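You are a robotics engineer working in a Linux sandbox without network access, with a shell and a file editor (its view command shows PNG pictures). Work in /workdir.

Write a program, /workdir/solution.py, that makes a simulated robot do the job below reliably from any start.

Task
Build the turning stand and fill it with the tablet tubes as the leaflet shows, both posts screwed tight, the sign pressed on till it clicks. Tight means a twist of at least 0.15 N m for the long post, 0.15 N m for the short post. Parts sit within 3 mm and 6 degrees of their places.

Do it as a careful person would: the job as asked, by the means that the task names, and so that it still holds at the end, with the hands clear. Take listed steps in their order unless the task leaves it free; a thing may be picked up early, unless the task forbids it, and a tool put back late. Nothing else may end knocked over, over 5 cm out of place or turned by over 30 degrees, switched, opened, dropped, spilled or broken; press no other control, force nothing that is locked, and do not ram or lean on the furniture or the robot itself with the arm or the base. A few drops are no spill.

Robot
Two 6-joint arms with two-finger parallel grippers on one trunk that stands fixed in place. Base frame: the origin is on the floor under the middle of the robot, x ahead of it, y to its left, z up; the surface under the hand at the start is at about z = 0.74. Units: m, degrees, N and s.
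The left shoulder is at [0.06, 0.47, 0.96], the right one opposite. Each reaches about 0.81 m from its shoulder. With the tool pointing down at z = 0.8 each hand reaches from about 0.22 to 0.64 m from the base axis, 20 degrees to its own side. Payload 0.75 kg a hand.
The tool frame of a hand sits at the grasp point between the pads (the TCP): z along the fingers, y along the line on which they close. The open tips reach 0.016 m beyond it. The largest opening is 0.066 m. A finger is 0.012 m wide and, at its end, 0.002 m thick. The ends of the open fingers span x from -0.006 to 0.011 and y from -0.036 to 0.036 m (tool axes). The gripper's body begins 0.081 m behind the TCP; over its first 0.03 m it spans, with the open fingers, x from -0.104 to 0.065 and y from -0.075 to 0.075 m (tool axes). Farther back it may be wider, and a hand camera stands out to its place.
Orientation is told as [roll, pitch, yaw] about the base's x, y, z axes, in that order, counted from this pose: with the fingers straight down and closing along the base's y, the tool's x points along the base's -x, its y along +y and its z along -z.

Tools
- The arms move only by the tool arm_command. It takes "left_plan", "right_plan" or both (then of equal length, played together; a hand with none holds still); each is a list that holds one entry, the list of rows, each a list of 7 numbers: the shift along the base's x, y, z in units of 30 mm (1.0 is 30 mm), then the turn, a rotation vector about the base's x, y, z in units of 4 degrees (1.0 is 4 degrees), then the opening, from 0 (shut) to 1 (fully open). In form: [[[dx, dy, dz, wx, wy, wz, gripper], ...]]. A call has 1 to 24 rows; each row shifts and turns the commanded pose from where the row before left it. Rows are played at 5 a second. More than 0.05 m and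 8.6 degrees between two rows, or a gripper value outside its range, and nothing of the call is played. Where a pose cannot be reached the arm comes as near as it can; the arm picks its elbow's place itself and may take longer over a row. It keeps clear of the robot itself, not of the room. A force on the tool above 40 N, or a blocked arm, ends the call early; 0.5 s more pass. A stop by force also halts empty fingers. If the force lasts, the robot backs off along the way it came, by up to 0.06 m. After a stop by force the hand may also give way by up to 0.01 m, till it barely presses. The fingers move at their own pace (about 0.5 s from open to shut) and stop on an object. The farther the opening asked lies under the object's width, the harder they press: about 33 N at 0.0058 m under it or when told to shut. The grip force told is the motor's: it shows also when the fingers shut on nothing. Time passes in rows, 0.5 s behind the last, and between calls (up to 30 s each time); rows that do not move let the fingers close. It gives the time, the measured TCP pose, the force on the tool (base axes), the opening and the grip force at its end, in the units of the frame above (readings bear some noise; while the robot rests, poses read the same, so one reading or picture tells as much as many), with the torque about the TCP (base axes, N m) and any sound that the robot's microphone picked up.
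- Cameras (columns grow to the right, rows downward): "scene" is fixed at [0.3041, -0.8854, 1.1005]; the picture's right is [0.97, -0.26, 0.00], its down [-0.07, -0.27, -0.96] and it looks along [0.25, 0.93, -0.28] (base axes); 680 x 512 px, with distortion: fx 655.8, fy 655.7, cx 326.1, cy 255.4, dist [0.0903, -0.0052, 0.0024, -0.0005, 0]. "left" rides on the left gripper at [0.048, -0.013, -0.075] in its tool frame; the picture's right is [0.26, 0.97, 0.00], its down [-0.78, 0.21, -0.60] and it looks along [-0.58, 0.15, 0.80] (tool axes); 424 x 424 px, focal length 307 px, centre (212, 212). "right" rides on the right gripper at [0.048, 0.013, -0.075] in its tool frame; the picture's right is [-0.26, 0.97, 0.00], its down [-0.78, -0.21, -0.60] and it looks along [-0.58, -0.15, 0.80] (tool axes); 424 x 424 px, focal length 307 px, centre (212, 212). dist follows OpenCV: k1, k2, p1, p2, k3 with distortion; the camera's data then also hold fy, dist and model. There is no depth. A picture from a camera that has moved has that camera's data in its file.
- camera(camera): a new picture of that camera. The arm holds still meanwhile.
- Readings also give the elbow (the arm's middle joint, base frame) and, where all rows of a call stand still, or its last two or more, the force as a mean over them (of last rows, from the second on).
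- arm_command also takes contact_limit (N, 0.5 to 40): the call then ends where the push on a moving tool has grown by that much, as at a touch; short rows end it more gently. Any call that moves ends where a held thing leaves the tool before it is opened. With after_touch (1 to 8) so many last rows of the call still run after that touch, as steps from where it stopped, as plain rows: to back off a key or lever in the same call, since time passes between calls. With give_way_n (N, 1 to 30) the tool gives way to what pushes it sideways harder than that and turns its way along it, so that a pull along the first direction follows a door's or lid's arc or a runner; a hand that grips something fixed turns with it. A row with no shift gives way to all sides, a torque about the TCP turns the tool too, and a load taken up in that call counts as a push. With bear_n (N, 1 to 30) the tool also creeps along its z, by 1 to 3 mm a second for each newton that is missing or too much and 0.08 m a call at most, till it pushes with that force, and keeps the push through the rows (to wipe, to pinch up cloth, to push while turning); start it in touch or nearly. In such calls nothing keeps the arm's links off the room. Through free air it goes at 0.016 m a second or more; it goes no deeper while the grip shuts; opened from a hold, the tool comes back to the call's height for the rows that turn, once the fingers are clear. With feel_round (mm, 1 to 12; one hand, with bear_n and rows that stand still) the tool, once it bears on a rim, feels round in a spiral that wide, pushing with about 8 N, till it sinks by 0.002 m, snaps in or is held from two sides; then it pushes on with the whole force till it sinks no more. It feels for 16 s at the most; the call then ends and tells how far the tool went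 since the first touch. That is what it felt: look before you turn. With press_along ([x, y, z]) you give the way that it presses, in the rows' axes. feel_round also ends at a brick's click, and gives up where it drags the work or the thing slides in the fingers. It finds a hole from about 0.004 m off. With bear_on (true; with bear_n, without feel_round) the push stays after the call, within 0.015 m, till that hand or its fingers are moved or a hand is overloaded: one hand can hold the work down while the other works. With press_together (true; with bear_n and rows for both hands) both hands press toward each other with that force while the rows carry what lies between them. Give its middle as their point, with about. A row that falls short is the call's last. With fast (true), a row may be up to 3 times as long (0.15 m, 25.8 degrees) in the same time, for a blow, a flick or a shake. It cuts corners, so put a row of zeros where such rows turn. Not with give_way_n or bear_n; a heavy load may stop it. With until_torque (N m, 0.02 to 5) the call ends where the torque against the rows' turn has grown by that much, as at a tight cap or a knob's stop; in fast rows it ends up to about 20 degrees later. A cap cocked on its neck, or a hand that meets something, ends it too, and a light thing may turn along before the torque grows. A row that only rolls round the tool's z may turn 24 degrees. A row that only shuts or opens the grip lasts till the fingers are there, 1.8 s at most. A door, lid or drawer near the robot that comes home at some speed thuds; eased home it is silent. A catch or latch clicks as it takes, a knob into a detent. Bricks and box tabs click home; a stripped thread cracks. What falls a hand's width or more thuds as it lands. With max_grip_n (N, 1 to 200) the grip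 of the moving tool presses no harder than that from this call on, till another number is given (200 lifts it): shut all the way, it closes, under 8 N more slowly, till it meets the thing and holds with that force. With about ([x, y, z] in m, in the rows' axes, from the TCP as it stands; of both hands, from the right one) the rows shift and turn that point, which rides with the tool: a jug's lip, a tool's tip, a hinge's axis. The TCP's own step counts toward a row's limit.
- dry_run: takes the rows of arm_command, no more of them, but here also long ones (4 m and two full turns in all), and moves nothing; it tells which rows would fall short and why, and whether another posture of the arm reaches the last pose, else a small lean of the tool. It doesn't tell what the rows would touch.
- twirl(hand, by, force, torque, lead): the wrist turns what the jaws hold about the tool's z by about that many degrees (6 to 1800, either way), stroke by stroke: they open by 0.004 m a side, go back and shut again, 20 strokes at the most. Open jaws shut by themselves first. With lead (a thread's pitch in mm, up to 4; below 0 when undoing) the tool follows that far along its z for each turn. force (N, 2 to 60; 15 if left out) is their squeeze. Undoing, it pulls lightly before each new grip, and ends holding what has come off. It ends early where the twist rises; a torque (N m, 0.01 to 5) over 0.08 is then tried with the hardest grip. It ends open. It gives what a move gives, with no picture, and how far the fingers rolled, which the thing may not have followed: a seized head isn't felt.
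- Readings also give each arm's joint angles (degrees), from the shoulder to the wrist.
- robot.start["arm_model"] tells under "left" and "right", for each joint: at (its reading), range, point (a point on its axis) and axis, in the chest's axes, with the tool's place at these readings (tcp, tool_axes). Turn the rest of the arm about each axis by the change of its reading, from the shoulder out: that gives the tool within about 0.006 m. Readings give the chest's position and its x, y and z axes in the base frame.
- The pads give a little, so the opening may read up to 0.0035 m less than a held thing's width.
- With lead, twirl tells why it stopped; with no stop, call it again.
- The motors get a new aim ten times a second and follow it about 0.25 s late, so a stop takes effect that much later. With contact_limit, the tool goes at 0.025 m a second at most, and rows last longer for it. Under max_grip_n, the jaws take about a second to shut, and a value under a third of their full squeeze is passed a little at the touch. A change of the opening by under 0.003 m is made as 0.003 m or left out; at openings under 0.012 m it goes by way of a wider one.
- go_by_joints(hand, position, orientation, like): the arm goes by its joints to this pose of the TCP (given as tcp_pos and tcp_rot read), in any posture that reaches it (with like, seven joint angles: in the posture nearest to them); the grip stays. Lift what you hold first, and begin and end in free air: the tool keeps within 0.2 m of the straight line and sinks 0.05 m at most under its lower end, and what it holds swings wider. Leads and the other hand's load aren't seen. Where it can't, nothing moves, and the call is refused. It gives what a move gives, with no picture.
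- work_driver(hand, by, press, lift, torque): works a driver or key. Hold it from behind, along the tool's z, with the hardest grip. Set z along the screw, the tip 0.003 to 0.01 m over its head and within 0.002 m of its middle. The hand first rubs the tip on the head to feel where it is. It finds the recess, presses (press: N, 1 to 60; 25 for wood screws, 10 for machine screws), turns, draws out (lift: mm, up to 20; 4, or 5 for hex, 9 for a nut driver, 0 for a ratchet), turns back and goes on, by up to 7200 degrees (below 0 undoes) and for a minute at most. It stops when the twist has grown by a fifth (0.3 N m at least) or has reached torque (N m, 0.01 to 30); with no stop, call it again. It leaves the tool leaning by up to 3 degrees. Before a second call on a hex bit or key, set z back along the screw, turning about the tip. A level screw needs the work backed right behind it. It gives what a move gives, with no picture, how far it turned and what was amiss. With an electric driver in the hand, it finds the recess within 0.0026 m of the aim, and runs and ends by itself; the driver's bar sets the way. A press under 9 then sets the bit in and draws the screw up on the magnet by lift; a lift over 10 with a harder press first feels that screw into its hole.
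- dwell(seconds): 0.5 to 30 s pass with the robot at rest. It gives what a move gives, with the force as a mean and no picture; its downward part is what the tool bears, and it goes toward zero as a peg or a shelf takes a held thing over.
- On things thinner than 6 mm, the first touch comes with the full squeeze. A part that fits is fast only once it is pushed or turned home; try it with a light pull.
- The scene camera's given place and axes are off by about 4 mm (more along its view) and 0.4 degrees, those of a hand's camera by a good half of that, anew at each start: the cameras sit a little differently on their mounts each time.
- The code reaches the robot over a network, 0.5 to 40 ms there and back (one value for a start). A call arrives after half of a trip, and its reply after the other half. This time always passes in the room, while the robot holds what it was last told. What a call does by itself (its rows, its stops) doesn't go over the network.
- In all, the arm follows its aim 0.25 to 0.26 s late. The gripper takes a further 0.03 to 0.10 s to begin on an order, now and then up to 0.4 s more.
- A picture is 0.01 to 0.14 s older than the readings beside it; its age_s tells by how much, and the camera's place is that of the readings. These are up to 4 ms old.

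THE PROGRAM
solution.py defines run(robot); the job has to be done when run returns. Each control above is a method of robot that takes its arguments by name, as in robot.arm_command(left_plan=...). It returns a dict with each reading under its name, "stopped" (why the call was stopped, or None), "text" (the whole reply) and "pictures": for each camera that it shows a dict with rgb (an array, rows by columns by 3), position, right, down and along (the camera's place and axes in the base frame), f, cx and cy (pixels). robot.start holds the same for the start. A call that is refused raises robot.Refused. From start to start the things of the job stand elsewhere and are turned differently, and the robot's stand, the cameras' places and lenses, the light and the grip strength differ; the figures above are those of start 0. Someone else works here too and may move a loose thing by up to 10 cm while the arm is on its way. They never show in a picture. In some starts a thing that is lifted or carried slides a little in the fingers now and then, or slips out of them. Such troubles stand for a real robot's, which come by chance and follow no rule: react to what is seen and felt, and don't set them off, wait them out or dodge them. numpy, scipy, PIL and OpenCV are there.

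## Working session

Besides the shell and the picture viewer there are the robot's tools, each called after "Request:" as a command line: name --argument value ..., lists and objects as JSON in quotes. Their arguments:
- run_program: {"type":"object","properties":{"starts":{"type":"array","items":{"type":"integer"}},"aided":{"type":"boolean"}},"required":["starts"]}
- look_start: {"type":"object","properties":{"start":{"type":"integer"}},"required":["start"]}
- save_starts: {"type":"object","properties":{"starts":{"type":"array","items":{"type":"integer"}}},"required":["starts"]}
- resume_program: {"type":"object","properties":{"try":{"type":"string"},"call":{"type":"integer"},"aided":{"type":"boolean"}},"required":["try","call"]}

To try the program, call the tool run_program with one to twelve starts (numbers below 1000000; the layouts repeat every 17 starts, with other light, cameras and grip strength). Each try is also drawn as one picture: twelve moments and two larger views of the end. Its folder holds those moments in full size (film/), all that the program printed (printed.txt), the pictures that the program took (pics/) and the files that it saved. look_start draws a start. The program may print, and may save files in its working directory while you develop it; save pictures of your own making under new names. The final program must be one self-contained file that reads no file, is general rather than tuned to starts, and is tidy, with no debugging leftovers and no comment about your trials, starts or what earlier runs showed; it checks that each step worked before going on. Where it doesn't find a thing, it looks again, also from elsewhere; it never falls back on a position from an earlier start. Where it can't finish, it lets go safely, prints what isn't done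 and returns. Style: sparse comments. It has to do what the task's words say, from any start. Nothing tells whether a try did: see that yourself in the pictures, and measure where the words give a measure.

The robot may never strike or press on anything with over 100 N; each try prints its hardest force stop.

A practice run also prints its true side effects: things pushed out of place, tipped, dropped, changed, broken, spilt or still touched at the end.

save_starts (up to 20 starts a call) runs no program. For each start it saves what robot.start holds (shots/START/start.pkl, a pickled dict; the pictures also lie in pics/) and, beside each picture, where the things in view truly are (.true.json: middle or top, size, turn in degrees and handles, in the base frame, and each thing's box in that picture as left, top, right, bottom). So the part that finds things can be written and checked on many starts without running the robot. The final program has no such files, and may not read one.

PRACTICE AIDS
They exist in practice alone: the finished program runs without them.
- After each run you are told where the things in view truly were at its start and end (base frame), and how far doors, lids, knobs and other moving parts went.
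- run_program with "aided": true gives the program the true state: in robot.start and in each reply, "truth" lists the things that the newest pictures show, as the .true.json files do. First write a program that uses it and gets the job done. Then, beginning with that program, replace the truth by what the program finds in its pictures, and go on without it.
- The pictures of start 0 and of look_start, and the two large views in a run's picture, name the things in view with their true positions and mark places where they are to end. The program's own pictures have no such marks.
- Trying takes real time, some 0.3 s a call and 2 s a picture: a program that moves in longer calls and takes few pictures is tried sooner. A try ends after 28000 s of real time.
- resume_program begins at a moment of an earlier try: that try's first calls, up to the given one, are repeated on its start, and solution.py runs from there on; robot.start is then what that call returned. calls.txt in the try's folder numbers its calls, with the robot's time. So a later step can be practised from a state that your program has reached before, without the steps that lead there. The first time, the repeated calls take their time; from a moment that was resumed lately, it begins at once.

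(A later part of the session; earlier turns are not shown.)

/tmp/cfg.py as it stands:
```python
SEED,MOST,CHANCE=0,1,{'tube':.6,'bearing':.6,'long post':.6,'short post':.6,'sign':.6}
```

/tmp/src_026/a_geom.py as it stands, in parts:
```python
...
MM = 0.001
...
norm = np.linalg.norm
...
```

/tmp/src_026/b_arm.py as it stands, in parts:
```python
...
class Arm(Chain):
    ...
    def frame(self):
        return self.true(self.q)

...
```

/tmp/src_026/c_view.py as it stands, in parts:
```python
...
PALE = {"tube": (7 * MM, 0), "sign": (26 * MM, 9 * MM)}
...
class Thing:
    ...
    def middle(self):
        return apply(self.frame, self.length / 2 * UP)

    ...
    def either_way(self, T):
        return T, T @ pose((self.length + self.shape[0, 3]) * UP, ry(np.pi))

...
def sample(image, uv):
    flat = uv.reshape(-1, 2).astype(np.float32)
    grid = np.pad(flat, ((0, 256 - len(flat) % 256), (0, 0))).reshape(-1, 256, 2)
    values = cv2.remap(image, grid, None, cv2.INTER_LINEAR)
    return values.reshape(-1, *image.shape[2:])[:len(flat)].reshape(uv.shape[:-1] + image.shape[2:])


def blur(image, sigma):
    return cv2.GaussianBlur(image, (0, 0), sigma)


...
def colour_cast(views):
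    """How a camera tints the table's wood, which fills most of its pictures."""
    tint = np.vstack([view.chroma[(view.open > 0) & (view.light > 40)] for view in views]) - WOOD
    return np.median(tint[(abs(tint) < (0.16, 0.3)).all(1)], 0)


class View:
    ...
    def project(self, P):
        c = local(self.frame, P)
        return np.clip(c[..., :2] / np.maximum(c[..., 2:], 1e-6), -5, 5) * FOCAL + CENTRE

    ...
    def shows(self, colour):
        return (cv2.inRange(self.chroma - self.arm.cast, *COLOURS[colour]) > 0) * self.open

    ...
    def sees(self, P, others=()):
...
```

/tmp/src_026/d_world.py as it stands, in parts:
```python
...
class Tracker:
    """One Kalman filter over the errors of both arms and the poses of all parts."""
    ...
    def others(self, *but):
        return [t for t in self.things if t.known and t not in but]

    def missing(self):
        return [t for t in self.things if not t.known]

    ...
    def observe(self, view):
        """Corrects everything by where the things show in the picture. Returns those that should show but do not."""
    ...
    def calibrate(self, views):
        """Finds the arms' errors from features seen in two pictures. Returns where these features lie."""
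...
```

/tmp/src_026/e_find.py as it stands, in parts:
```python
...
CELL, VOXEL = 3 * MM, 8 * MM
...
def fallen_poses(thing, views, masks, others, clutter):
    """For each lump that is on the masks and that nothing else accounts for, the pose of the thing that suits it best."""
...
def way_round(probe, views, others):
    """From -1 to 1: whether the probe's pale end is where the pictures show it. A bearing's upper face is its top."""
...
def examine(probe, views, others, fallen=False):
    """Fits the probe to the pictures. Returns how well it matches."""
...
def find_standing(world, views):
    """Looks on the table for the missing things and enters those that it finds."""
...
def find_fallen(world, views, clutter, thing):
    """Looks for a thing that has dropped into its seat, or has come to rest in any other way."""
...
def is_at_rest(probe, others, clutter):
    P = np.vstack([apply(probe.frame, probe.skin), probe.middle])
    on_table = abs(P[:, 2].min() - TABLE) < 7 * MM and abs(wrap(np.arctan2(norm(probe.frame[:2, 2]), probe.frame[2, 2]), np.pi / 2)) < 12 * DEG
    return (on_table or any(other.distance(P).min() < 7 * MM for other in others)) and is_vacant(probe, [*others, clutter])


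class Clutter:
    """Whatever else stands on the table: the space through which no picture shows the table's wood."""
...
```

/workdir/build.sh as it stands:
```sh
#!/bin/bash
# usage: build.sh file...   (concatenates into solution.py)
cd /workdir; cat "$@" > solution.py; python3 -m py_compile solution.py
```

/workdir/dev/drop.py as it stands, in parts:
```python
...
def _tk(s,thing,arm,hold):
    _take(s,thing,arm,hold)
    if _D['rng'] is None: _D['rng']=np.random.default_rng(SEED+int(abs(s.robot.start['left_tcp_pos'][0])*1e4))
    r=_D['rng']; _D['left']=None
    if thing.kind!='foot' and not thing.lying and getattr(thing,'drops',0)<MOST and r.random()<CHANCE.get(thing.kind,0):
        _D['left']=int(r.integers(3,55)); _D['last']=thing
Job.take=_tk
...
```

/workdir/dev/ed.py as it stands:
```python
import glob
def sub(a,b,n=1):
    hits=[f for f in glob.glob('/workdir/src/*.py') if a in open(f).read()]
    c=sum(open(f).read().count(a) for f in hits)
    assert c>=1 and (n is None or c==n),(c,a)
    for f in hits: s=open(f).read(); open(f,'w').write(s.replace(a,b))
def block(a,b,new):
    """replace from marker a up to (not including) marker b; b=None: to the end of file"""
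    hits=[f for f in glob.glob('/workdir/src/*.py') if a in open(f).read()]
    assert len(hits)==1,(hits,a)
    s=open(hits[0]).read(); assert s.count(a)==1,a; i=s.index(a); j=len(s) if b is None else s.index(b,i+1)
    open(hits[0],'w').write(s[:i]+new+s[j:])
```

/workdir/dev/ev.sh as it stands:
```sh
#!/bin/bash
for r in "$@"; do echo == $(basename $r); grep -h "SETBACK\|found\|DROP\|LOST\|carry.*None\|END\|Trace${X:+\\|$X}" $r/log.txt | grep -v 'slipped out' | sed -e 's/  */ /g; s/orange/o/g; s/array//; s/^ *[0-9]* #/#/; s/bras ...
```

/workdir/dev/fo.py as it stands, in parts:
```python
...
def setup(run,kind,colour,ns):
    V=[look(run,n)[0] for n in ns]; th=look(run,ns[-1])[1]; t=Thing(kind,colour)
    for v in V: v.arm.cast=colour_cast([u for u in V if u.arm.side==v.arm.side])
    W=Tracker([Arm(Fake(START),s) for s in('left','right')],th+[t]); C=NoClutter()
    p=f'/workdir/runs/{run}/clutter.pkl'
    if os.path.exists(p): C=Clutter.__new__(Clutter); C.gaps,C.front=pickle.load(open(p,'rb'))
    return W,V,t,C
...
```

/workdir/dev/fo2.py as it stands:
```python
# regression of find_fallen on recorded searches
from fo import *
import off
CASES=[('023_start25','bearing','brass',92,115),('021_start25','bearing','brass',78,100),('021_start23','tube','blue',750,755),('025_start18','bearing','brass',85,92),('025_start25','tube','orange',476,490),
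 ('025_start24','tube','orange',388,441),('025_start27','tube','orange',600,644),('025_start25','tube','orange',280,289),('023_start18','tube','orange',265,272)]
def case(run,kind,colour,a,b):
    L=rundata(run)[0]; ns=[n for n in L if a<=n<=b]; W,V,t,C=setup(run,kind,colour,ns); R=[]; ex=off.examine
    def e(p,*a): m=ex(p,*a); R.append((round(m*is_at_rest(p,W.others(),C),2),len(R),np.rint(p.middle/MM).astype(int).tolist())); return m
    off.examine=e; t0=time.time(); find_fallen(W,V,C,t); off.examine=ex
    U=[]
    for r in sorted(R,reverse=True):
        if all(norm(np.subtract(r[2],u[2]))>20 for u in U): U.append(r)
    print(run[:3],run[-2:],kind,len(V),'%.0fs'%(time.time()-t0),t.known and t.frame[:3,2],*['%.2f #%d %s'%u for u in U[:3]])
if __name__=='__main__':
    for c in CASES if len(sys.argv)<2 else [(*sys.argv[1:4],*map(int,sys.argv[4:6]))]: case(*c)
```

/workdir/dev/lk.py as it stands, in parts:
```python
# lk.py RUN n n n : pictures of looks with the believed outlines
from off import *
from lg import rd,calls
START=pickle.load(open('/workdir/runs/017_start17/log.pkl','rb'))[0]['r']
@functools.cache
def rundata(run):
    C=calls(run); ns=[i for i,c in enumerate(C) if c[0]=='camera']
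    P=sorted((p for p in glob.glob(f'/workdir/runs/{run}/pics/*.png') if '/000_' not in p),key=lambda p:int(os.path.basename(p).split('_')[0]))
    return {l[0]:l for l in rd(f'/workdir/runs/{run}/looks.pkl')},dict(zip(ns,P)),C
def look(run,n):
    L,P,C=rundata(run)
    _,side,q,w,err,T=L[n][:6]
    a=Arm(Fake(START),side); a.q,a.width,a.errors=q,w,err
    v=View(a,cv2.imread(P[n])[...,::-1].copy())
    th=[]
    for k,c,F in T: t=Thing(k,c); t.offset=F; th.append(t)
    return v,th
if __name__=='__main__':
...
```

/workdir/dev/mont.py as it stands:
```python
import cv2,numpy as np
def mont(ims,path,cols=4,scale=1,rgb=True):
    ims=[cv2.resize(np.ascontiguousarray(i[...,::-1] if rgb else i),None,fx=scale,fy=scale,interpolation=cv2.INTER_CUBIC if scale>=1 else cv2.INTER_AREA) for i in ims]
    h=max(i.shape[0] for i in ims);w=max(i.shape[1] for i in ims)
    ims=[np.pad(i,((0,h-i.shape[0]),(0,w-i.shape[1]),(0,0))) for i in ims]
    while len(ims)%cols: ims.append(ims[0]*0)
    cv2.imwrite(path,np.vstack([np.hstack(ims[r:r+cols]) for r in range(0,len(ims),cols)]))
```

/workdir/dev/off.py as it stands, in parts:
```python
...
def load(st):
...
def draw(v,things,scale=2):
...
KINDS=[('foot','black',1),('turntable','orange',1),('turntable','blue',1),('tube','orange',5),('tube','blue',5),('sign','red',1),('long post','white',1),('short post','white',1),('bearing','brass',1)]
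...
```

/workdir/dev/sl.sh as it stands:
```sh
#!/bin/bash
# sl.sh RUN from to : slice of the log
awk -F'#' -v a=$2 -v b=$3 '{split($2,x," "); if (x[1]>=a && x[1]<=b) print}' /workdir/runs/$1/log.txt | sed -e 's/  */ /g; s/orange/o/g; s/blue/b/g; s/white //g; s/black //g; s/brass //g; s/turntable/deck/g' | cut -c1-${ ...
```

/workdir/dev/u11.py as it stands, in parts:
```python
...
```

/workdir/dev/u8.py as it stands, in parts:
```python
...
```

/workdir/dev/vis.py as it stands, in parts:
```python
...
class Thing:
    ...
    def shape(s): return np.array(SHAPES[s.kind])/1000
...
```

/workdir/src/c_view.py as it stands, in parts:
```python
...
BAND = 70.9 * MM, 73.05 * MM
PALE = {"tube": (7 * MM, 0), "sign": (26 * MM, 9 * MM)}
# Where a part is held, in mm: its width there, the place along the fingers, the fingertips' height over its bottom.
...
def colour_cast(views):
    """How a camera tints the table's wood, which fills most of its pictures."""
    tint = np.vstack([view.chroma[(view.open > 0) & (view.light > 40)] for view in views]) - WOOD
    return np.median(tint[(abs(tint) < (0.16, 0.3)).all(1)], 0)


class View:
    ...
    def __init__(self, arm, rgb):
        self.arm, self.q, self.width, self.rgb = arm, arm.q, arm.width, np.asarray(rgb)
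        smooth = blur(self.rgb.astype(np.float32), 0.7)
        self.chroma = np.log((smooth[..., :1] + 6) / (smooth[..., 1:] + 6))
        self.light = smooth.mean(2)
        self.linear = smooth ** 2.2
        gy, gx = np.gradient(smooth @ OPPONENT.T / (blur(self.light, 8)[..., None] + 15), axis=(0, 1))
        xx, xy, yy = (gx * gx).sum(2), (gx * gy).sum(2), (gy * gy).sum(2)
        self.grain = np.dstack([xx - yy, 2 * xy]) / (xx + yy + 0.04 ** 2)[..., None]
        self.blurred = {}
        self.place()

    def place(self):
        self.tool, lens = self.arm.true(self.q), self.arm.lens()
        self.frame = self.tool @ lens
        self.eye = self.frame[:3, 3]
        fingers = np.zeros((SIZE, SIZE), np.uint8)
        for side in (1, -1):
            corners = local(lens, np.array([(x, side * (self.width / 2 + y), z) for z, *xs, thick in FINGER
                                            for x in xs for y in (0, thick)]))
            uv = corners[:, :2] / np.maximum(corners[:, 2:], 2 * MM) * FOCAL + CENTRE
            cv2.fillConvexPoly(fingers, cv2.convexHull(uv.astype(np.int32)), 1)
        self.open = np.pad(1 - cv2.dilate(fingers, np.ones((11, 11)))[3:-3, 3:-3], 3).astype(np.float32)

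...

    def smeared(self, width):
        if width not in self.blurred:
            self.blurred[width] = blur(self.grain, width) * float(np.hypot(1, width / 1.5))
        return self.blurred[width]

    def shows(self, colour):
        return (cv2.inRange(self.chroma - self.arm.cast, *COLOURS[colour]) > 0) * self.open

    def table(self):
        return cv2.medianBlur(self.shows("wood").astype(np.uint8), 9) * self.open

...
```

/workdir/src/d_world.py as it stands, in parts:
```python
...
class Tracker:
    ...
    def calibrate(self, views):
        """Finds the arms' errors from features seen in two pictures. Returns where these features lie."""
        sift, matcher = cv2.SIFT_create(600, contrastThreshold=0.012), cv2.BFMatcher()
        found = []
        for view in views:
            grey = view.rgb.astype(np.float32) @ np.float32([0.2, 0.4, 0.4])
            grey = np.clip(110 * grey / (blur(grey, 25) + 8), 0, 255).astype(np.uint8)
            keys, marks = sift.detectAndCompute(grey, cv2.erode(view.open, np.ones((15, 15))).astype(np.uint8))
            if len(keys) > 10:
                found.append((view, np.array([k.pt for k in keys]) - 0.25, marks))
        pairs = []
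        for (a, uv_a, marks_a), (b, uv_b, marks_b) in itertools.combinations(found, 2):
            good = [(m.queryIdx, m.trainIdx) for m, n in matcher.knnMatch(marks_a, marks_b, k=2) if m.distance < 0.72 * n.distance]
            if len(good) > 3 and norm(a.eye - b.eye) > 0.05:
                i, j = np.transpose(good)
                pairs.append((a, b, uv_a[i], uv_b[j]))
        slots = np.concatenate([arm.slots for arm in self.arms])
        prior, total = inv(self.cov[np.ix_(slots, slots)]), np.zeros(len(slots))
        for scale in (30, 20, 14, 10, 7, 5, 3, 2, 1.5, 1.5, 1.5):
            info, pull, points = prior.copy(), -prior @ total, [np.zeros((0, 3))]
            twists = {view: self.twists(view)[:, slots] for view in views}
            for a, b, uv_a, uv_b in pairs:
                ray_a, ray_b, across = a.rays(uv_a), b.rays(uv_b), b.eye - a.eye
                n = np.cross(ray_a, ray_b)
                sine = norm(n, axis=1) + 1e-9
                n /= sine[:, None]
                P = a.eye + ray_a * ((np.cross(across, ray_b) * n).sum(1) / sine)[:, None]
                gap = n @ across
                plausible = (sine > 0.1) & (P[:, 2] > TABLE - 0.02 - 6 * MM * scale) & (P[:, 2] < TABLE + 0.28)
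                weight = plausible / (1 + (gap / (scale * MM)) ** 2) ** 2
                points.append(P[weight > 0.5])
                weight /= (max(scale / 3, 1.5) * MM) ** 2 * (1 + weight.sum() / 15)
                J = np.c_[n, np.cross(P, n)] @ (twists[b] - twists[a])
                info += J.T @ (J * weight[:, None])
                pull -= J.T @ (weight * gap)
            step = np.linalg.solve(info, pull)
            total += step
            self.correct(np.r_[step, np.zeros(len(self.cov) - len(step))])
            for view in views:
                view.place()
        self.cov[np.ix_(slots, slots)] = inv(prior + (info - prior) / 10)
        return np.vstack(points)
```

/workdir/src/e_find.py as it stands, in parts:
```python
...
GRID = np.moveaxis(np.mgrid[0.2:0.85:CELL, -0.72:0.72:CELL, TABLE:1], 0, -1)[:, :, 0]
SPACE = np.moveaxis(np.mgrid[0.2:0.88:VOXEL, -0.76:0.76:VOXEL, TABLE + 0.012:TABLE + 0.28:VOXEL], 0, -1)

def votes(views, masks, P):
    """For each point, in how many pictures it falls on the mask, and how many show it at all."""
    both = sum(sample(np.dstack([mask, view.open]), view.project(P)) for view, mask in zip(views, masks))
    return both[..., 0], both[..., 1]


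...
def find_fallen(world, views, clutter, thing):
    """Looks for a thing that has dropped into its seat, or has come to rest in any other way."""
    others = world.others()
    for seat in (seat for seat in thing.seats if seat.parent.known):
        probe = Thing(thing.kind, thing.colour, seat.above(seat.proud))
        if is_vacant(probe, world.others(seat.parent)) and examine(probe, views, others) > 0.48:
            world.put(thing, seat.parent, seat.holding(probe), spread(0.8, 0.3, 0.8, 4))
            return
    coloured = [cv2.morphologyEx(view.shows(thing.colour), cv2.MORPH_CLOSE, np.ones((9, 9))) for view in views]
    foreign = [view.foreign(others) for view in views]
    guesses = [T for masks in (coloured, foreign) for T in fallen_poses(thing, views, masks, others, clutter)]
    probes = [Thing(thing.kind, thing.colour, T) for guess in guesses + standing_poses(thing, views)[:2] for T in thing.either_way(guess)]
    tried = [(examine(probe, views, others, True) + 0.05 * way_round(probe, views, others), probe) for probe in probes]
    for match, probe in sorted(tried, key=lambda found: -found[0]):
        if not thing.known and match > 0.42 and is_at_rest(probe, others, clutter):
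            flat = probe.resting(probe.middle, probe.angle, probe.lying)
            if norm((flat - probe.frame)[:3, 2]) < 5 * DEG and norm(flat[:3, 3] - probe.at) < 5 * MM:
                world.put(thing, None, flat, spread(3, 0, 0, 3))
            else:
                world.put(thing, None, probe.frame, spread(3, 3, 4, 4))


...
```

```bash
cd /workdir/dev; cat > mem.py <<'E'
import resource
R=lambda:resource.getrusage(0).ru_maxrss//1024
from u8 import *
print('base',R()); t=time.process_time()
arms,views,T=load(22); print('views',R()); th=[Thing(k,c) for k,c,n in KINDS for _ in range(n)]; W=Tracker(arms,th)
for a in arms: a.cast=colour_cast(v for v in views if v.arm is a)
W.calibrate(views); print('calib',R(),time.process_time()-t); find_standing(W,views); print('find',R(),time.process_time()-t)
for v in views: W.observe(v)
print('obs',R(),time.process_time()-t); C=Clutter(views,W.others()); print('clutter',R(),time.process_time()-t,(C.gaps<0).sum(),len(W.missing()))
E
python3 mem.py | tr '\n' ';'; echo; cat > e.py <<'E'
from ed import *
sub('''        self.light = smooth.mean(2)
''','')
sub("blur(self.light, 8)","blur(smooth.mean(2), 8)")
sub("(view.light > 40)","(view.rgb.mean(2) > 40)")
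sub('''        self.blurred = {}
''','')
block('    def smeared','    def shows','''    @functools.lru_cache(12)
    def smeared(self, width):
        return blur(self.grain, width) * float(np.hypot(1, width / 1.5))

''')
sub('''    both = sum(sample(np.dstack([mask, view.open]), view.project(P)) for view, mask in zip(views, masks))
''','''    both = np.zeros(P.shape[:-1] + (2,), np.float32)
    for view, mask in zip(views, masks):
        layers = np.dstack([mask, view.open]).astype(np.float32)
        for part, total in zip(np.array_split(P, 12), np.array_split(both, 12)):
            total += sample(layers, view.project(part))
''')
sub("TABLE + 0.28:VOXEL], 0, -1)","TABLE + 0.28:VOXEL], 0, -1).astype(np.float32)")
sub("[3:-3, 3:-3], 3).astype(np.float32)","[3:-3, 3:-3], 3)")
sub('cv2.medianBlur(self.shows("wood").astype(np.uint8), 9)','cv2.medianBlur(self.shows("wood"), 9)')
sub("np.ones((15, 15))).astype(np.uint8))","np.ones((15, 15))))")
sub('''two pictures. Returns where these features lie."""''','''two pictures."""''')
sub("info, pull, points = prior.copy(), -prior @ total, [np.zeros((0, 3))]","info, pull = prior.copy(), -prior @ total")
sub('''                points.append(P[weight > 0.5])
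''','')
sub('''        return np.vstack(points)
''','')
E
python3 e.py; python3 mem.py | tr '\n' ';'; echo; python3 fo2.py | cut -c1-80; python3 u11.py 18 26 32
```

```text
base 100;views 271;calib 306 4.355797298;find 363 9.462372075000001;obs 363 14.314521548;clutter 398 16.857418415 28378 0;
base 105;views 226;calib 258 3.1703067050000002;find 258 6.651811173;obs 258 9.909929907;clutter 287 11.484335366 28375 0;
023 25 bearing 11 3s [ 0.26 -0.07  0.96] 0.54 #0 [428, 113, 750] 0.17 #9 [614, 4
021 25 bearing 10 3s [-0.19 -0.98  0.00] 0.45 #1 [443, 107, 758] 0.31 #18 [340, 
021 23 tube 3 3s [-0.66 -0.75  0.00] 0.51 #11 [333, -216, 755] 0.00 #21 [389, 81
025 18 bearing 3 1s [ 0.27  0.08  0.96] 0.60 #3 [344, -60, 805] 0.17 #8 [259, -2
025 25 tube 6 5s [ 0.73 -0.69  0.00] 0.41 #2 [563, 30, 754] 0.00 #23 [531, 454, 
025 24 tube 23 9s False 0.00 #23 [551, -399, 784] 0.00 #21 [551, 3, 784] 0.00 #1
025 27 tube 22 8s False 0.14 #5 [246, -288, 786] 0.00 #23 [333, 117, 801] 0.00 #
025 25 tube 4 4s [ 0.51  0.86  0.00] 0.43 #2 [494, -92, 755] 0.19 #14 [462, -97,
023 18 tube 3 3s False 0.46 #1 [233, 40, 754] 0.00 #23 [350, -231, 784] 0.00 #21
18 0 0.47 short post 0.30 long post 0 | 26 0 0.49 short post 0.28 long post 0 | 32 0 0.45 short post 0.26 long post 0 | 
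```

```bash
cd /workdir/dev; cat > x.py <<'E'
from fo import *
import off
ims=[]
for run,col,a,b in (('025_start25','orange',280,289),('025_start25','orange',476,490),('023_start18','orange',265,272),('021_start23','blue',750,755),('025_start27','blue',378,384),('025_start27','orange',238,244),('025_start27','orange',352,362),('025_start24','orange',296,304),('023_start24','orange',356,363)):
    L=rundata(run)[0]; ns=[n for n in L if a<=n<=b]; W,V,t,C=setup(run,'tube',col,ns)
    P=[Thing('tube',col,U) for T in fallen_poses(t,V,[cv2.morphologyEx(v.shows(col),cv2.MORPH_CLOSE,np.ones((9,9))) for v in V],W.others(),C) for U in t.either_way(T)]
    R=sorted(((examine(p,V,W.others(),True),p) for p in P),key=lambda x:-x[0])[:2]; out=[]
    for h in (0,2,3.5):
        PALE['tube']=(7*MM,h*MM); out.append(['%.2f'%way_round(p,V,W.others()) for m,p in R])
    print(['%.2f'%m for m,p in R],*out); p=R[0][1]
    v=min((v for v in V if v.sees(p.middle[None])[0]),key=lambda v:norm(v.eye-p.middle))
    u=(v.project(p.middle)*4).astype(int); im=np.pad(draw(v,[p],4),((200,200),(200,200),(0,0))); ims.append(im[u[1]+20:u[1]+380,u[0]+20:u[0]+380])
mont(ims,'/workdir/v/a.png',9,.47)
E
python3 x.py | tr -d "'"
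```

```text
[0.43, 0.39] [1.00, -1.00] [1.00, -1.00] [1.00, -1.00]
[0.41, 0.31] [0.48, -0.28] [0.41, -0.27] [0.12, -0.09]
[0.46, 0.39] [-0.82, -0.86] [-0.82, -0.96] [-0.81, -0.98]
[0.51, 0.40] [-0.00, 0.12] [0.08, -0.13] [0.13, -0.21]
[0.43, 0.40] [-0.31, 0.32] [-0.06, 0.03] [0.20, -0.22]
[0.40, 0.31] [0.84, -0.98] [0.94, -0.99] [0.97, -0.98]
[0.45, 0.41] [0.82, 1.00] [0.84, 1.00] [0.63, 1.00]
[0.41, 0.29] [0.84, -0.55] [0.89, -0.57] [0.90, -0.56]
[0.43, 0.33] [0.92, -0.99] [0.94, -1.00] [0.94, -1.00]
```

View /workdir/v/a.png

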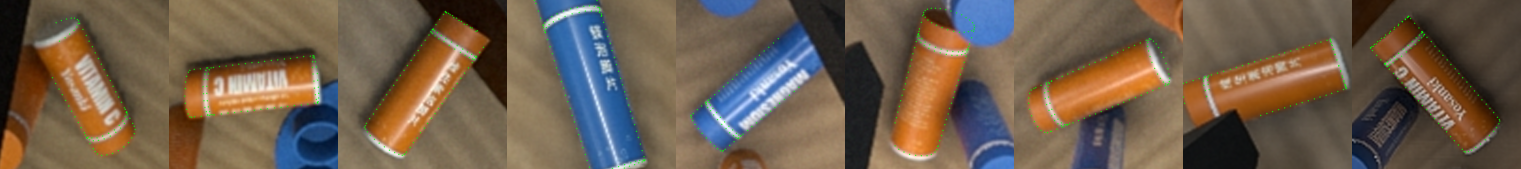

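```bash
cd /workdir/dev; cat > e.py <<'E'
from ed import *
sub('"tube": (7 * MM, 0)','"tube": (7 * MM, 3 * MM)')
sub('''    tried = [(examine(probe, views, others, True) + 0.05 * way_round(probe, views, others), probe) for probe in probes]
    for match, probe in sorted(tried, key=lambda found: -found[0]):
        if not thing.known and match > 0.42 and''','''    tried = [(examine(probe, views, others, True), probe) for probe in probes]
    for match, probe in sorted(tried, key=lambda found: -found[0] - 0.025 * way_round(found[1], views, others)):
        if not thing.known and match > 0.39 and''')
E
python3 e.py; cd ..; echo "SEED,MOST,CHANCE=5,1,{'turntable':.7,'long post':1,'short post':1,'sign':1}" > /tmp/cfg.py; sed -i 's/r.integers(3,55)/r.integers(3,36)/' dev/drop.py; ./build.sh src/*.py dev/trace.py /tmp/cfg.py dev/drop.py
```

```text
(no output)
```

Request:
run_program --starts '[35,39,40,41,46,47]' --aided true

```text
start 35: the program ran to its end; ended at 248 s after 131 calls; force stops 0; side effects: none; picture: runs/027_start35/film.png
truly, at the start (base frame, m): stand foot middle [0.409, -0.106, 0.778], turned 97.0 degrees; brass bearing middle [0.635, 0.362, 0.745], turned 178.0 degrees; orange turntable middle [0.32, 0.161, 0.759], turned -87.0 degrees; orange tablet tube middle [0.35, -0.232, 0.782], turned 117.0 degrees; orange tablet tube middle [0.451, -0.482, 0.782], turned -180.0 degrees; orange tablet tube middle [0.264, -0.262, 0.782], turned 162.0 degrees; orange tablet tube middle [0.565, -0.217, 0.782], turned -171.0 degrees; orange tablet tube middle [0.286, -0.32, 0.782], turned -12.0 degrees; blue turntable middle [0.535, 0.108, 0.759], turned -25.0 degrees; blue tablet tube middle [0.347, -0.425, 0.782], turned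 75.0 degrees; blue tablet tube middle [0.43, -0.345, 0.782], turned 122.0 degrees; blue tablet tube middle [0.426, -0.267, 0.782], turned 60.0 degrees; blue tablet tube middle [0.355, -0.376, 0.782], turned 1.0 degrees; blue tablet tube middle [0.548, -0.11, 0.782], turned -149.0 degrees; long post middle [0.464, 0.335, 0.809], turned -109.0 degrees; short post middle [0.273, 0.368, 0.784], turned -34.0 degrees
truly, at the end (base frame, m): stand foot middle [0.342, -0.06, 0.778], turned 99.0 degrees; brass bearing middle [0.341, -0.06, 0.763], turned 129.0 degrees; orange turntable middle [0.348, 0.021, 0.773], turned -98.0 degrees; orange tablet tube middle [0.35, -0.232, 0.782], turned 117.0 degrees; orange tablet tube middle [0.451, -0.482, 0.782], turned -180.0 degrees; orange tablet tube middle [0.264, -0.262, 0.782], turned 162.0 degrees; orange tablet tube middle [0.565, -0.217, 0.782], turned -171.0 degrees; orange tablet tube middle [0.286, -0.32, 0.782], turned -12.0 degrees; blue turntable middle [0.535, 0.108, 0.759], turned -25.0 degrees; blue tablet tube middle [0.347, -0.425, 0.782], turned 75.0 degrees; blue tablet tube middle [0.43, -0.345, 0.782], turned 122.0 degrees; blue tablet tube middle [0.426, -0.267, 0.782], turned 60.0 degrees; blue tablet tube middle [0.355, -0.376, 0.782], turned 1.0 degrees; blue tablet tube middle [0.548, -0.11, 0.782], turned -149.0 degrees; long post middle [0.464, 0.335, 0.809], turned -109.0 degrees; short post middle [0.273, 0.368, 0.784], turned -34.0 degrees
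Setback: the orange turntable slipped out
Setback: the orange turntable cannot be taken
Setback: the orange turntable cannot be taken
Setback: the orange turntable cannot be taken
Setback: the orange turntable cannot be taken
Setback: the orange turntable cannot be taken
Setback: the orange turntable cannot be taken
Not done: put the orange turntable on; put the white long post on; screw the long post tight; put orange tube 1 in; put orange tube 2 in; put orange tube 3 in; put orange tube 4 in; put orange tube 5 in; put the blue turntable on; put the white short post on; screw the short post tight; put blue tube 1 in; put blue tube 2 in; put blue tube 3 in; put blue tube 4 in; put blue tube 5 in; put the red sign on; press the sign till it clicks

start 39: the program ran to its end; ended at 1359 s after 862 calls; force stops 0; side effects: none; picture: runs/027_start39/film.png
truly, at the start (base frame, m): stand foot middle [0.434, -0.065, 0.778], turned -90.0 degrees; brass bearing middle [0.255, 0.324, 0.745], turned 89.0 degrees; orange turntable middle [0.314, 0.167, 0.759], turned -98.0 degrees; orange tablet tube middle [0.297, -0.217, 0.782], turned 75.0 degrees; orange tablet tube middle [0.395, -0.421, 0.782], turned 131.0 degrees; orange tablet tube middle [0.305, -0.033, 0.782], turned -68.0 degrees; orange tablet tube middle [0.391, -0.216, 0.782], turned -46.0 degrees; orange tablet tube middle [0.546, -0.019, 0.782], turned -15.0 degrees; blue turntable middle [0.53, 0.117, 0.759], turned 51.0 degrees; blue tablet tube middle [0.568, -0.356, 0.782], turned 37.0 degrees; blue tablet tube middle [0.461, -0.456, 0.782], turned -11.0 degrees; blue tablet tube middle [0.552, -0.13, 0.782], turned 135.0 degrees; blue tablet tube middle [0.363, -0.309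, 0.782], turned -126.0 degrees; blue tablet tube middle [0.558, -0.264, 0.782], turned -42.0 degrees; long post middle [0.552, 0.255, 0.809], turned -67.0 degrees; short post middle [0.459, 0.25, 0.784], turned 172.0 degrees
truly, at the end (base frame, m): stand foot middle [0.35, -0.044, 0.778], turned -101.0 degrees; orange turntable middle [0.35, -0.045, 0.787], turned -20.0 degrees; orange tablet tube middle [0.335, -0.087, 0.815], turned -131.0 degrees; orange tablet tube middle [0.305, -0.043, 0.815], turned -110.0 degrees; orange tablet tube middle [0.386, -0.073, 0.815], turned 48.0 degrees; orange tablet tube middle [0.339, -0.001, 0.815], turned 0.0 degrees; orange tablet tube middle [0.388, -0.02, 0.815], turned -88.0 degrees; blue turntable middle [0.35, -0.044, 0.915], turned 30.0 degrees; blue tablet tube middle [0.395, -0.036, 0.943], turned 47.0 degrees; blue tablet tube middle [0.356, 0.001, 0.943], turned 60.0 degrees; blue tablet tube middle [0.31, -0.026, 0.943], turned 64.0 degrees; blue tablet tube middle [0.32, -0.078, 0.943], turned -105.0 degrees; blue tablet tube middle [0.373, -0.084, 0.943], turned 63.0 degrees; long post middle [0.35, -0.044, 0.875], turned -106.0 degrees; short post middle [0.35, -0.044, 0.979], turned 139.0 degrees; round offer sign middle [0.35, -0.044, 1.031], turned 23.0 degrees
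Setback: the orange turntable slipped out
Setback: the white long post slipped out
Setback: the blue turntable slipped out
Setback: the white short post slipped out
Setback: the right arm has no free way
Setback: the red sign slipped out
The stand is built and filled.

start 40: the program ran to its end; ended at 1433 s after 896 calls; force stops 0; side effects: none; picture: runs/027_start40/film.png
truly, at the start (base frame, m): stand foot middle [0.361, -0.004, 0.778], turned -18.0 degrees; brass bearing middle [0.369, 0.296, 0.745], turned -59.0 degrees; orange turntable middle [0.379, 0.175, 0.759], turned -90.0 degrees; orange tablet tube middle [0.602, -0.098, 0.782], turned -99.0 degrees; orange tablet tube middle [0.64, -0.227, 0.782], turned -24.0 degrees; orange tablet tube middle [0.423, -0.208, 0.782], turned 168.0 degrees; orange tablet tube middle [0.471, -0.266, 0.782], turned 60.0 degrees; orange tablet tube middle [0.515, -0.169, 0.782], turned 162.0 degrees; blue turntable middle [0.551, 0.164, 0.759], turned -102.0 degrees; blue tablet tube middle [0.304, -0.295, 0.782], turned 149.0 degrees; blue tablet tube middle [0.371, -0.144, 0.782], turned 134.0 degrees; blue tablet tube middle [0.378, -0.302, 0.782], turned -106.0 degrees; blue tablet tube middle [0.45, -0.381, 0.782], turned -169.0 degrees; blue tablet tube middle [0.485, -0.051, 0.782], turned -164.0 degrees; long post middle [0.486, 0.288, 0.809], turned -61.0 degrees; short post middle [0.413, 0.378, 0.784], turned -53.0 degrees
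truly, at the end (base frame, m): stand foot middle [0.339, 0.068, 0.778], turned -25.0 degrees; orange turntable middle [0.339, 0.068, 0.787], turned 65.0 degrees; orange tablet tube middle [0.295, 0.06, 0.815], turned -123.0 degrees; orange tablet tube middle [0.333, 0.023, 0.815], turned 50.0 degrees; orange tablet tube middle [0.38, 0.049, 0.815], turned -27.0 degrees; orange tablet tube middle [0.37, 0.101, 0.815], turned 135.0 degrees; orange tablet tube middle [0.317, 0.107, 0.815], turned 15.0 degrees; blue turntable middle [0.339, 0.068, 0.915], turned -139.0 degrees; blue tablet tube middle [0.382, 0.059, 0.944], turned -164.0 degrees; blue tablet tube middle [0.309, 0.102, 0.944], turned 46.0 degrees; blue tablet tube middle [0.361, 0.107, 0.944], turned -115.0 degrees; blue tablet tube middle [0.342, 0.024, 0.944], turned -92.0 degrees; blue tablet tube middle [0.297, 0.05, 0.943], turned 179.0 degrees; long post middle [0.339, 0.068, 0.876], turned 23.0 degrees; short post middle [0.339, 0.068, 0.979], turned -90.0 degrees; round offer sign middle [0.339, 0.068, 1.031], turned -90.0 degrees
Setback: the orange turntable slipped out
Setback: the white long post slipped out
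Setback: the blue turntable slipped out
Setback: the white short post slipped out
Setback: the red sign slipped out
The stand is built and filled.

start 41: the program ran to its end; ended at 759 s after 441 calls; force stops 0; side effects: none; picture: runs/027_start41/film.png
truly, at the start (base frame, m): stand foot middle [0.425, 0.051, 0.778], turned -9.0 degrees; brass bearing middle [0.306, 0.436, 0.745], turned 84.0 degrees; orange turntable middle [0.425, 0.224, 0.759], turned -86.0 degrees; orange tablet tube middle [0.555, 0.005, 0.782], turned 172.0 degrees; orange tablet tube middle [0.295, -0.386, 0.782], turned 6.0 degrees; orange tablet tube middle [0.487, -0.361, 0.782], turned 134.0 degrees; orange tablet tube middle [0.397, -0.276, 0.782], turned -150.0 degrees; orange tablet tube middle [0.555, -0.398, 0.782], turned -40.0 degrees; blue turntable middle [0.629, 0.149, 0.759], turned 151.0 degrees; blue tablet tube middle [0.301, -0.07, 0.782], turned -176.0 degrees; blue tablet tube middle [0.448, -0.093, 0.782], turned -82.0 degrees; blue tablet tube middle [0.37, -0.222, 0.782], turned 109.0 degrees; blue tablet tube middle [0.543, -0.073, 0.782], turned 91.0 degrees; blue tablet tube middle [0.366, -0.091, 0.782], turned 103.0 degrees; long post middle [0.627, 0.278, 0.809], turned -93.0 degrees; short post middle [0.56, 0.369, 0.784], turned -117.0 degrees
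truly, at the end (base frame, m): stand foot middle [0.382, 0.075, 0.778], turned -10.0 degrees; orange turntable middle [0.382, 0.075, 0.787], turned 165.0 degrees; orange tablet tube middle [0.427, 0.078, 0.815], turned 22.0 degrees; orange tablet tube middle [0.344, 0.099, 0.815], turned 83.0 degrees; orange tablet tube middle [0.398, 0.033, 0.815], turned -165.0 degrees; orange tablet tube middle [0.347, 0.046, 0.815], turned 114.0 degrees; orange tablet tube middle [0.393, 0.119, 0.815], turned -94.0 degrees; blue turntable middle [0.584, 0.086, 0.759], turned 53.0 degrees; blue tablet tube middle [0.301, -0.07, 0.782], turned -176.0 degrees; blue tablet tube middle [0.448, -0.093, 0.782], turned -82.0 degrees; blue tablet tube middle [0.37, -0.222, 0.782], turned 109.0 degrees; blue tablet tube middle [0.567, -0.118, 0.782], turned 91.0 degrees; blue tablet tube middle [0.366, -0.091, 0.782], turned 103.0 degrees; long post middle [0.382, 0.075, 0.876], turned -128.0 degrees; short post middle [0.56, 0.369, 0.784], turned -117.0 degrees; round offer sign middle [0.46, 0.346, 0.762], turned 102.0 degrees
Setback: the orange turntable slipped out
Setback: the white long post slipped out
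Setback: the blue turntable slipped out
Setback: the blue turntable cannot be taken
Setback: the blue turntable cannot be taken
Setback: the blue turntable cannot be taken
Setback: the blue turntable cannot be taken
Setback: the blue turntable cannot be taken
Setback: the blue turntable cannot be taken
Not done: put the blue turntable on; put the white short post on; screw the short post tight; put blue tube 1 in; put blue tube 2 in; put blue tube 3 in; put blue tube 4 in; put blue tube 5 in; put the red sign on; press the sign till it clicks

start 46: the program ran to its end; ended at 1094 s after 576 calls; force stops 0; side effects: spin top post on the floor; picture: runs/027_start46/film.png
truly, at the start (base frame, m): stand foot middle [0.528, -0.074, 0.778], turned -83.0 degrees; brass bearing middle [0.679, 0.25, 0.745], turned -129.0 degrees; orange turntable middle [0.355, 0.127, 0.759], turned -102.0 degrees; orange tablet tube middle [0.494, -0.259, 0.782], turned -112.0 degrees; orange tablet tube middle [0.397, -0.079, 0.782], turned 15.0 degrees; orange tablet tube middle [0.366, -0.132, 0.782], turned -5.0 degrees; orange tablet tube middle [0.36, -0.495, 0.782], turned 116.0 degrees; orange tablet tube middle [0.546, -0.52, 0.782], turned 162.0 degrees; blue turntable middle [0.573, 0.12, 0.759], turned -93.0 degrees; blue tablet tube middle [0.577, -0.431, 0.782], turned 71.0 degrees; blue tablet tube middle [0.374, -0.41, 0.782], turned -86.0 degrees; blue tablet tube middle [0.383, 0.008, 0.782], turned -60.0 degrees; blue tablet tube middle [0.309, -0.064, 0.782], turned -69.0 degrees; blue tablet tube middle [0.419, -0.193, 0.782], turned 103.0 degrees; long post middle [0.559, 0.263, 0.809], turned -123.0 degrees; short post middle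 [0.485, 0.274, 0.784], turned -55.0 degrees
truly, at the end (base frame, m): stand foot middle [0.368, 0.077, 0.778], turned -80.0 degrees; orange turntable middle [0.368, 0.078, 0.787], turned 91.0 degrees; orange tablet tube middle [0.412, 0.079, 0.815], turned -135.0 degrees; orange tablet tube middle [0.381, 0.121, 0.815], turned -71.0 degrees; orange tablet tube middle [0.331, 0.051, 0.815], turned 37.0 degrees; orange tablet tube middle [0.33, 0.104, 0.815], turned 92.0 degrees; blue turntable middle [0.368, 0.077, 0.915], turned -105.0 degrees; blue tablet tube middle [0.577, -0.431, 0.782], turned 71.0 degrees; blue tablet tube middle [0.374, -0.41, 0.782], turned -86.0 degrees; blue tablet tube middle [0.399, -0.297, 0.783], turned -96.0 degrees; blue tablet tube middle [0.309, -0.064, 0.782], turned -69.0 degrees; blue tablet tube middle [0.419, -0.193, 0.782], turned 103.0 degrees; long post middle [0.368, 0.077, 0.876], turned -173.0 degrees; round offer sign middle [0.622, 0.365, 0.762], turned 15.0 degrees; small lutein bottle middle [0.444, 0.47, 0.782], turned -125.0 degrees; brown price tag middle [0.344, 0.47, 0.758], turned -90.0 degrees
Setback: the orange turntable slipped out
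Setback: the white long post slipped out
Setback: the blue turntable slipped out
Setback: the white short post slipped out

start 47: the program ran to its end; ended at 337 s after 188 calls; force stops 0; side effects: none; picture: runs/027_start47/film.png
truly, at the start (base frame, m): stand foot middle [0.472, 0.039, 0.778], turned -99.0 degrees; brass bearing middle [0.478, 0.449, 0.745], turned 29.0 degrees; orange turntable middle [0.373, 0.268, 0.759], turned -95.0 degrees; orange tablet tube middle [0.485, -0.384, 0.782], turned -67.0 degrees; orange tablet tube middle [0.602, -0.275, 0.782], turned 36.0 degrees; orange tablet tube middle [0.301, 0.158, 0.782], turned 123.0 degrees; orange tablet tube middle [0.484, -0.29, 0.782], turned 76.0 degrees; orange tablet tube middle [0.311, -0.317, 0.782], turned 177.0 degrees; blue turntable middle [0.565, 0.238, 0.759], turned -71.0 degrees; blue tablet tube middle [0.298, 0.058, 0.782], turned -98.0 degrees; blue tablet tube middle [0.404, -0.252, 0.782], turned 4.0 degrees; blue tablet tube middle [0.34, -0.077, 0.782], turned 22.0 degrees; blue tablet tube middle [0.529, -0.162, 0.782], turned 98.0 degrees; blue tablet tube middle [0.626, -0.155, 0.782], turned 87.0 degrees; long post middle [0.488, 0.381, 0.809], turned -67.0 degrees; short post middle [0.712, 0.29, 0.784], turned -155.0 degrees
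truly, at the end (base frame, m): stand foot middle [0.375, 0.068, 0.778], turned -99.0 degrees; brass bearing middle [0.374, 0.068, 0.763], turned 7.0 degrees; orange turntable middle [0.396, 0.147, 0.773], turned -107.0 degrees; orange tablet tube middle [0.485, -0.384, 0.782], turned -67.0 degrees; orange tablet tube middle [0.602, -0.275, 0.782], turned 36.0 degrees; orange tablet tube middle [0.369, 0.356, 0.782], turned 158.0 degrees; orange tablet tube middle [0.484, -0.29, 0.782], turned 76.0 degrees; orange tablet tube middle [0.311, -0.317, 0.782], turned 177.0 degrees; blue turntable middle [0.564, 0.292, 0.759], turned -54.0 degrees; blue tablet tube middle [0.427, -0.104, 0.782], turned -122.0 degrees; blue tablet tube middle [0.404, -0.252, 0.782], turned 4.0 degrees; blue tablet tube middle [0.34, -0.077, 0.782], turned 22.0 degrees; blue tablet tube middle [0.529, -0.162, 0.782], turned 98.0 degrees; blue tablet tube middle [0.626, -0.155, 0.782], turned 87.0 degrees; long post middle [0.488, 0.381, 0.809], turned -67.0 degrees; short post middle [0.712, 0.29, 0.784], turned -155.0 degrees
Setback: the orange turntable slipped out
Setback: the orange turntable cannot be taken
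Setback: the orange turntable cannot be taken
Setback: the orange turntable cannot be taken
Setback: the orange turntable cannot be taken
Setback: the orange turntable cannot be taken
Setback: the orange turntable cannot be taken
Not done: put the orange turntable on; put the white long post on; screw the long post tight; put orange tube 1 in; put orange tube 2 in; put orange tube 3 in; put orange tube 4 in; put orange tube 5 in; put the blue turntable on; put the white short post on; screw the short post tight; put blue tube 1 in; put blue tube 2 in; put blue tube 3 in; put blue tube 4 in; put blue tube 5 in; put the red sign on; press the sign till it clicks
```

```bash
cd /workdir/dev; ./ev.sh ../runs/027*
```

```text
== 027_start35
#106 DROP o turntable [342.6 -30.7 163.1] v 0.12
#118 found o turntable [ 347.8 19.4 761.1] pitch 168 angle -86 None (([ 0.1, -5.3, -28.4]), 13)
#118 SETBACK the o turntable cannot be taken
#120 SETBACK the o turntable cannot be taken
#122 SETBACK the o turntable cannot be taken
#124 SETBACK the o turntable cannot be taken
#126 SETBACK the o turntable cannot be taken
#128 SETBACK the o turntable cannot be taken
#131 END cpu 24
== 027_start39
#44 carry o tube5 right tilt 0 cost 0.1 ->None [ 482.1 -200.0 740.0]
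#117 DROP o turntable [ 319.8 153.7 54.0] v 0.00
#127 found o turntable [ 311.7 163.5 741.6] pitch 0 angle 27 None (([-1.3, -4.5, -0.5]), 0)
#168 DROP long post [ 559.6 245.5 132.7] v 0.00
#178 found long post [ 551.2 248.6 785.0] pitch 0 angle 0 None (([ 0.2, -6.4, -0.0]), 0)
#419 DROP blue turntable [ 536.8 104.7 98.9] v 0.00
#429 found blue turntable [ 529.0 111.0 741.6] pitch 0 angle 32 None (([-1.0, -6.0, -0.5]), 0)
#472 DROP short post [ 466.4 241.1 128.4] v 0.00
#482 found short post [ 457.5 244.0 777.5] pitch 0 angle 0 None (([ 0.5, -6.0, 0.0]), 0)
#716 SETBACK the right arm has no free way
#774 DROP red sign [ 634.0 260.7 137.2] v 0.00
#784 found red sign [ 623.1 265.9 762.0] pitch 0 angle 0 None None
#862 END cpu 90
== 027_start40
#44 carry o turntable left tilt 10 cost 0.1 ->None [ 647.4 360.0 740.0]
#58 DROP o turntable [ 636.7 357.1 106.3] v 0.07
#68 found o turntable [ 590.2 338.3 741.6] pitch 0 angle 68 None (([ 11.2, -12.7, -0.5]), 0)
#147 DROP long post [ 344.5 62.2 164.0] v 0.02
#161 found long post [ 462.7 194.0 752.4] pitch 90 angle 124 None (([ 10.3, -10.1, -0.6]), 90)
#161 carry long post left tilt 65 cost 1.2 ->None [ 433.8 240.0 740.0]
#468 DROP blue turntable [ 339.5 71.5 273.7] v 0.02
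#478 found blue turntable [ 239.8 130.8 775.8] pitch 31 angle 58 None (([ 8.3, -7.8, 0.3]), 31)
#523 DROP short post [ 435.9 366.9 53.2] v 0.00
#533 found short post [ 425.4 364.7 777.5] pitch 0 angle 0 None (([11.4, -9.3, 0.0]), 0)
#828 DROP red sign [ 520.5 28.4 90.2] v 0.00
#842 found red sign [ 506.9 18.2 762.0] pitch 0 angle 0 None None
#896 END cpu 111
== 027_start41
#99 DROP o turntable [ 380.3 71.9 106.9] v 0.00
#109 found o turntable [ 380.1 73.7 769.6] pitch 0 angle 16 foot (([-3.9, -1.3, -0.5]), 0)
#118 DROP long post [ 630.6 276.5 135.6] v 0.00
#128 found long post [ 621.1 278.8 785.0] pitch 0 angle 0 None (([-3.9, -0.2, -0.0]), 0)
#387 DROP blue turntable [ 419.8 87.1 268.1] v 0.14
#406 found blue turntable [ 581.0 84.8 771.7] pitch 175 angle -176 None (([-4.4, -1.3, -4.1]), 180)
#406 carry blue tube12 right tilt 18 cost 0.3 ->None [ 560.2 -120.0 740.0]
#428 SETBACK the blue turntable cannot be taken
#430 SETBACK the blue turntable cannot be taken
#432 SETBACK the blue turntable cannot be taken
#434 SETBACK the blue turntable cannot be taken
#436 SETBACK the blue turntable cannot be taken
#438 SETBACK the blue turntable cannot be taken
#441 END cpu 71
== 027_start46
#45 carry o turntable left tilt 0 cost 0.1 ->None [ 364.1 320.0 740.0]
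#64 carry blue tube12 right tilt 10 cost 0.2 ->None [ 392.3 -300.0 740.0]
#148 DROP o turntable [ 374.8 315.0 124.3] v 0.00
#158 found o turntable [ 365.1 320.2 741.6] pitch 0 angle 48 None (([ 0.1, -2.8, -0.5]), 0)
#191 DROP long post [ 566.6 255.9 129.0] v 0.00
#202 found long post [ 558.3 265.2 785.0] pitch 0 angle 0 None (([-0.7, -3.8, -0.0]), 0)
#466 DROP blue turntable [ 579.3 112.4 136.8] v 0.00
#478 found blue turntable [ 570.1 118.0 741.6] pitch 0 angle 33 None (([-1.9, -3.0, -0.5]), 0)
#522 DROP short post [ 359.2 77.5 291.6] v 0.00
#576 SETBACK the short post is nowhere to be seen
#576 LOST [('short post', [0.274, 0.094, 0.013], 90)]
#576 END cpu 198
== 027_start47
#44 carry blue tube8 right tilt 10 cost 0.2 ->None [ 425.0 -100.0 740.0]
#124 DROP o turntable [ 376.4 71.2 166.6] v 0.05
#134 found o turntable [ 391.5 148.4 754.7] pitch 168 angle -135 None (([ -6.9, -1.0, -34.9]), 13)
#134 carry o tube3 left tilt -10 cost 0.1 ->None [ 365.0 360.0 740.0]
#156 carry blue turntable left tilt 10 cost 0.2 ->None [ 556.8 300.0 740.0]
#175 SETBACK the o turntable cannot be taken
#177 SETBACK the o turntable cannot be taken
#179 SETBACK the o turntable cannot be taken
#181 SETBACK the o turntable cannot be taken
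#183 SETBACK the o turntable cannot be taken
#185 SETBACK the o turntable cannot be taken
#188 END cpu 33
```

```bash
cd /workdir/dev; cat > x.py <<'E'
from fo import *
import off
for run,col,a,b in (('027_start35','orange',110,118),('027_start47','orange',128,134),('027_start41','blue',392,406),('027_start40','blue',472,478)):
    L=rundata(run)[0]; ns=[n for n in L if a<=n<=b]; W,V,t,C=setup(run,'turntable',col,ns); R=[]; ex=off.examine
    def e(p,*a): s=p.middle; m=ex(p,*a); R.append((m,p,s)); return m
    off.examine=e; find_fallen(W,V,C,t); off.examine=ex
    print(run,len(V),t.known and t.frame[:3,2])
    for m,p,s in sorted(R,key=lambda r:-r[0])[:5]: print('   %.2f'%m,np.rint(s/MM),np.rint(p.middle/MM),p.frame[:3,2],is_at_rest(p,W.others(),C))
E
python3 x.py; ./sl.sh 027_start39 708 722 150
```

```text
027_start35 3 [ 0.00 -0.23 -0.97]
   0.58 [ 347.00   19.00  759.00] [ 348.00   19.00  760.00] [ 0.00 -0.23 -0.97] False
   0.58 [ 348.00   21.00  758.00] [ 348.00   19.00  760.00] [ 0.00 -0.23 -0.97] False
   0.58 [ 353.00   27.00  742.00] [ 348.00   19.00  758.00] [-0.02 -0.25 -0.97] False
   0.49 [ 348.00   21.00  758.00] [ 348.00   19.00  758.00] [-0.00  0.23  0.97] False
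   0.49 [ 353.00   27.00  742.00] [ 348.00   19.00  758.00] [-0.00  0.23  0.97] False
027_start47 3 [-0.14 -0.14 -0.98]
   0.53 [ 392.00  144.00  742.00] [ 391.00  148.00  755.00] [-0.14 -0.14 -0.98] False
   0.53 [ 390.00  148.00  758.00] [ 391.00  148.00  757.00] [ 0.05  0.21  0.98] False
   0.48 [ 390.00  148.00  758.00] [ 391.00  148.00  759.00] [-0.12 -0.19 -0.97] False
   0.39 [ 262.00  173.00  810.00] [ 249.00  168.00  825.00] [ 0.98  0.00 -0.20] True
   0.31 [ 713.00 -143.00  751.00] [ 699.00 -144.00  734.00] [ 0.51  0.00  0.86] True
027_start41 7 [-0.08 -0.01 -1.00]
   0.52 [ 596.00   81.00  742.00] [ 581.00   85.00  772.00] [-0.08 -0.01 -1.00] False
   0.31 [ 234.00  131.00  768.00] [ 237.00  128.00  782.00] [ 0.99 -0.00 -0.12] False
   0.24 [ 439.00 -481.00  772.00] [ 441.00 -481.00  767.00] [-0.03 -0.32  0.95] False
   0.23 [ 725.00 -161.00  761.00] [ 714.00 -159.00  745.00] [ 0.71 -0.08  0.70] False
   0.20 [ 297.00 -109.00  781.00] [ 295.00 -110.00  782.00] [-0.99 -0.11 -0.12] False
027_start40 3 [ 0.51 -0.10  0.86]
   0.54 [ 241.00  131.00  779.00] [ 240.00  131.00  776.00] [ 0.51 -0.10  0.86] False
   0.53 [ 241.00  131.00  777.00] [ 240.00  131.00  776.00] [ 0.51 -0.10  0.86] False
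   0.49 [ 245.00  120.00  742.00] [ 240.00  130.00  774.00] [ 0.50 -0.09  0.86] False
   0.46 [ 241.00  131.00  779.00] [ 243.00  130.00  782.00] [-0.52  0.01 -0.86] False
   0.45 [ 241.00  131.00  777.00] [ 244.00  130.00  783.00] [-0.52 -0.02 -0.85] False
1145 #713 look r 1 b tube12 0.85/210 d0.0 err[-6.7 -6.2 0.5] tilt 0/0.0
1145 #713 align 7 [-1.9 0.4 0.6] [-0.0 -0.3 0.4]
1150 #716 look r 1 b tube12 0.81/209 d0.5 err[-8.0 -7.0 0.6] tilt 0/0.4
1150 #716 put right ->b deck [353.4 -4.3 902.3]
1150 #716 SETBACK the right arm has no free way
1150 #716 get_clear
1154 #717 line err [ 0.5 -0.2 -2.5] F [ 0.0 0.1 -4.9] w 27.6
1154 #718 look r 1 b tube12 0.81/209 d0.1 err[-7.7 -6.4 0.1] tilt 1/0.8
1154 #718 put right ->None [ 462.1 -460.0 740.0]
1157 #720 look r 1 b tube12 0.81/209 d0.0 err[-7.8 -7.1 -0.2] tilt 0/0.3
1160 #722 look r 1 b tube12 0.80/209 d0.0 err[-6.9 -7.0 -0.3] tilt 0/0.4
```

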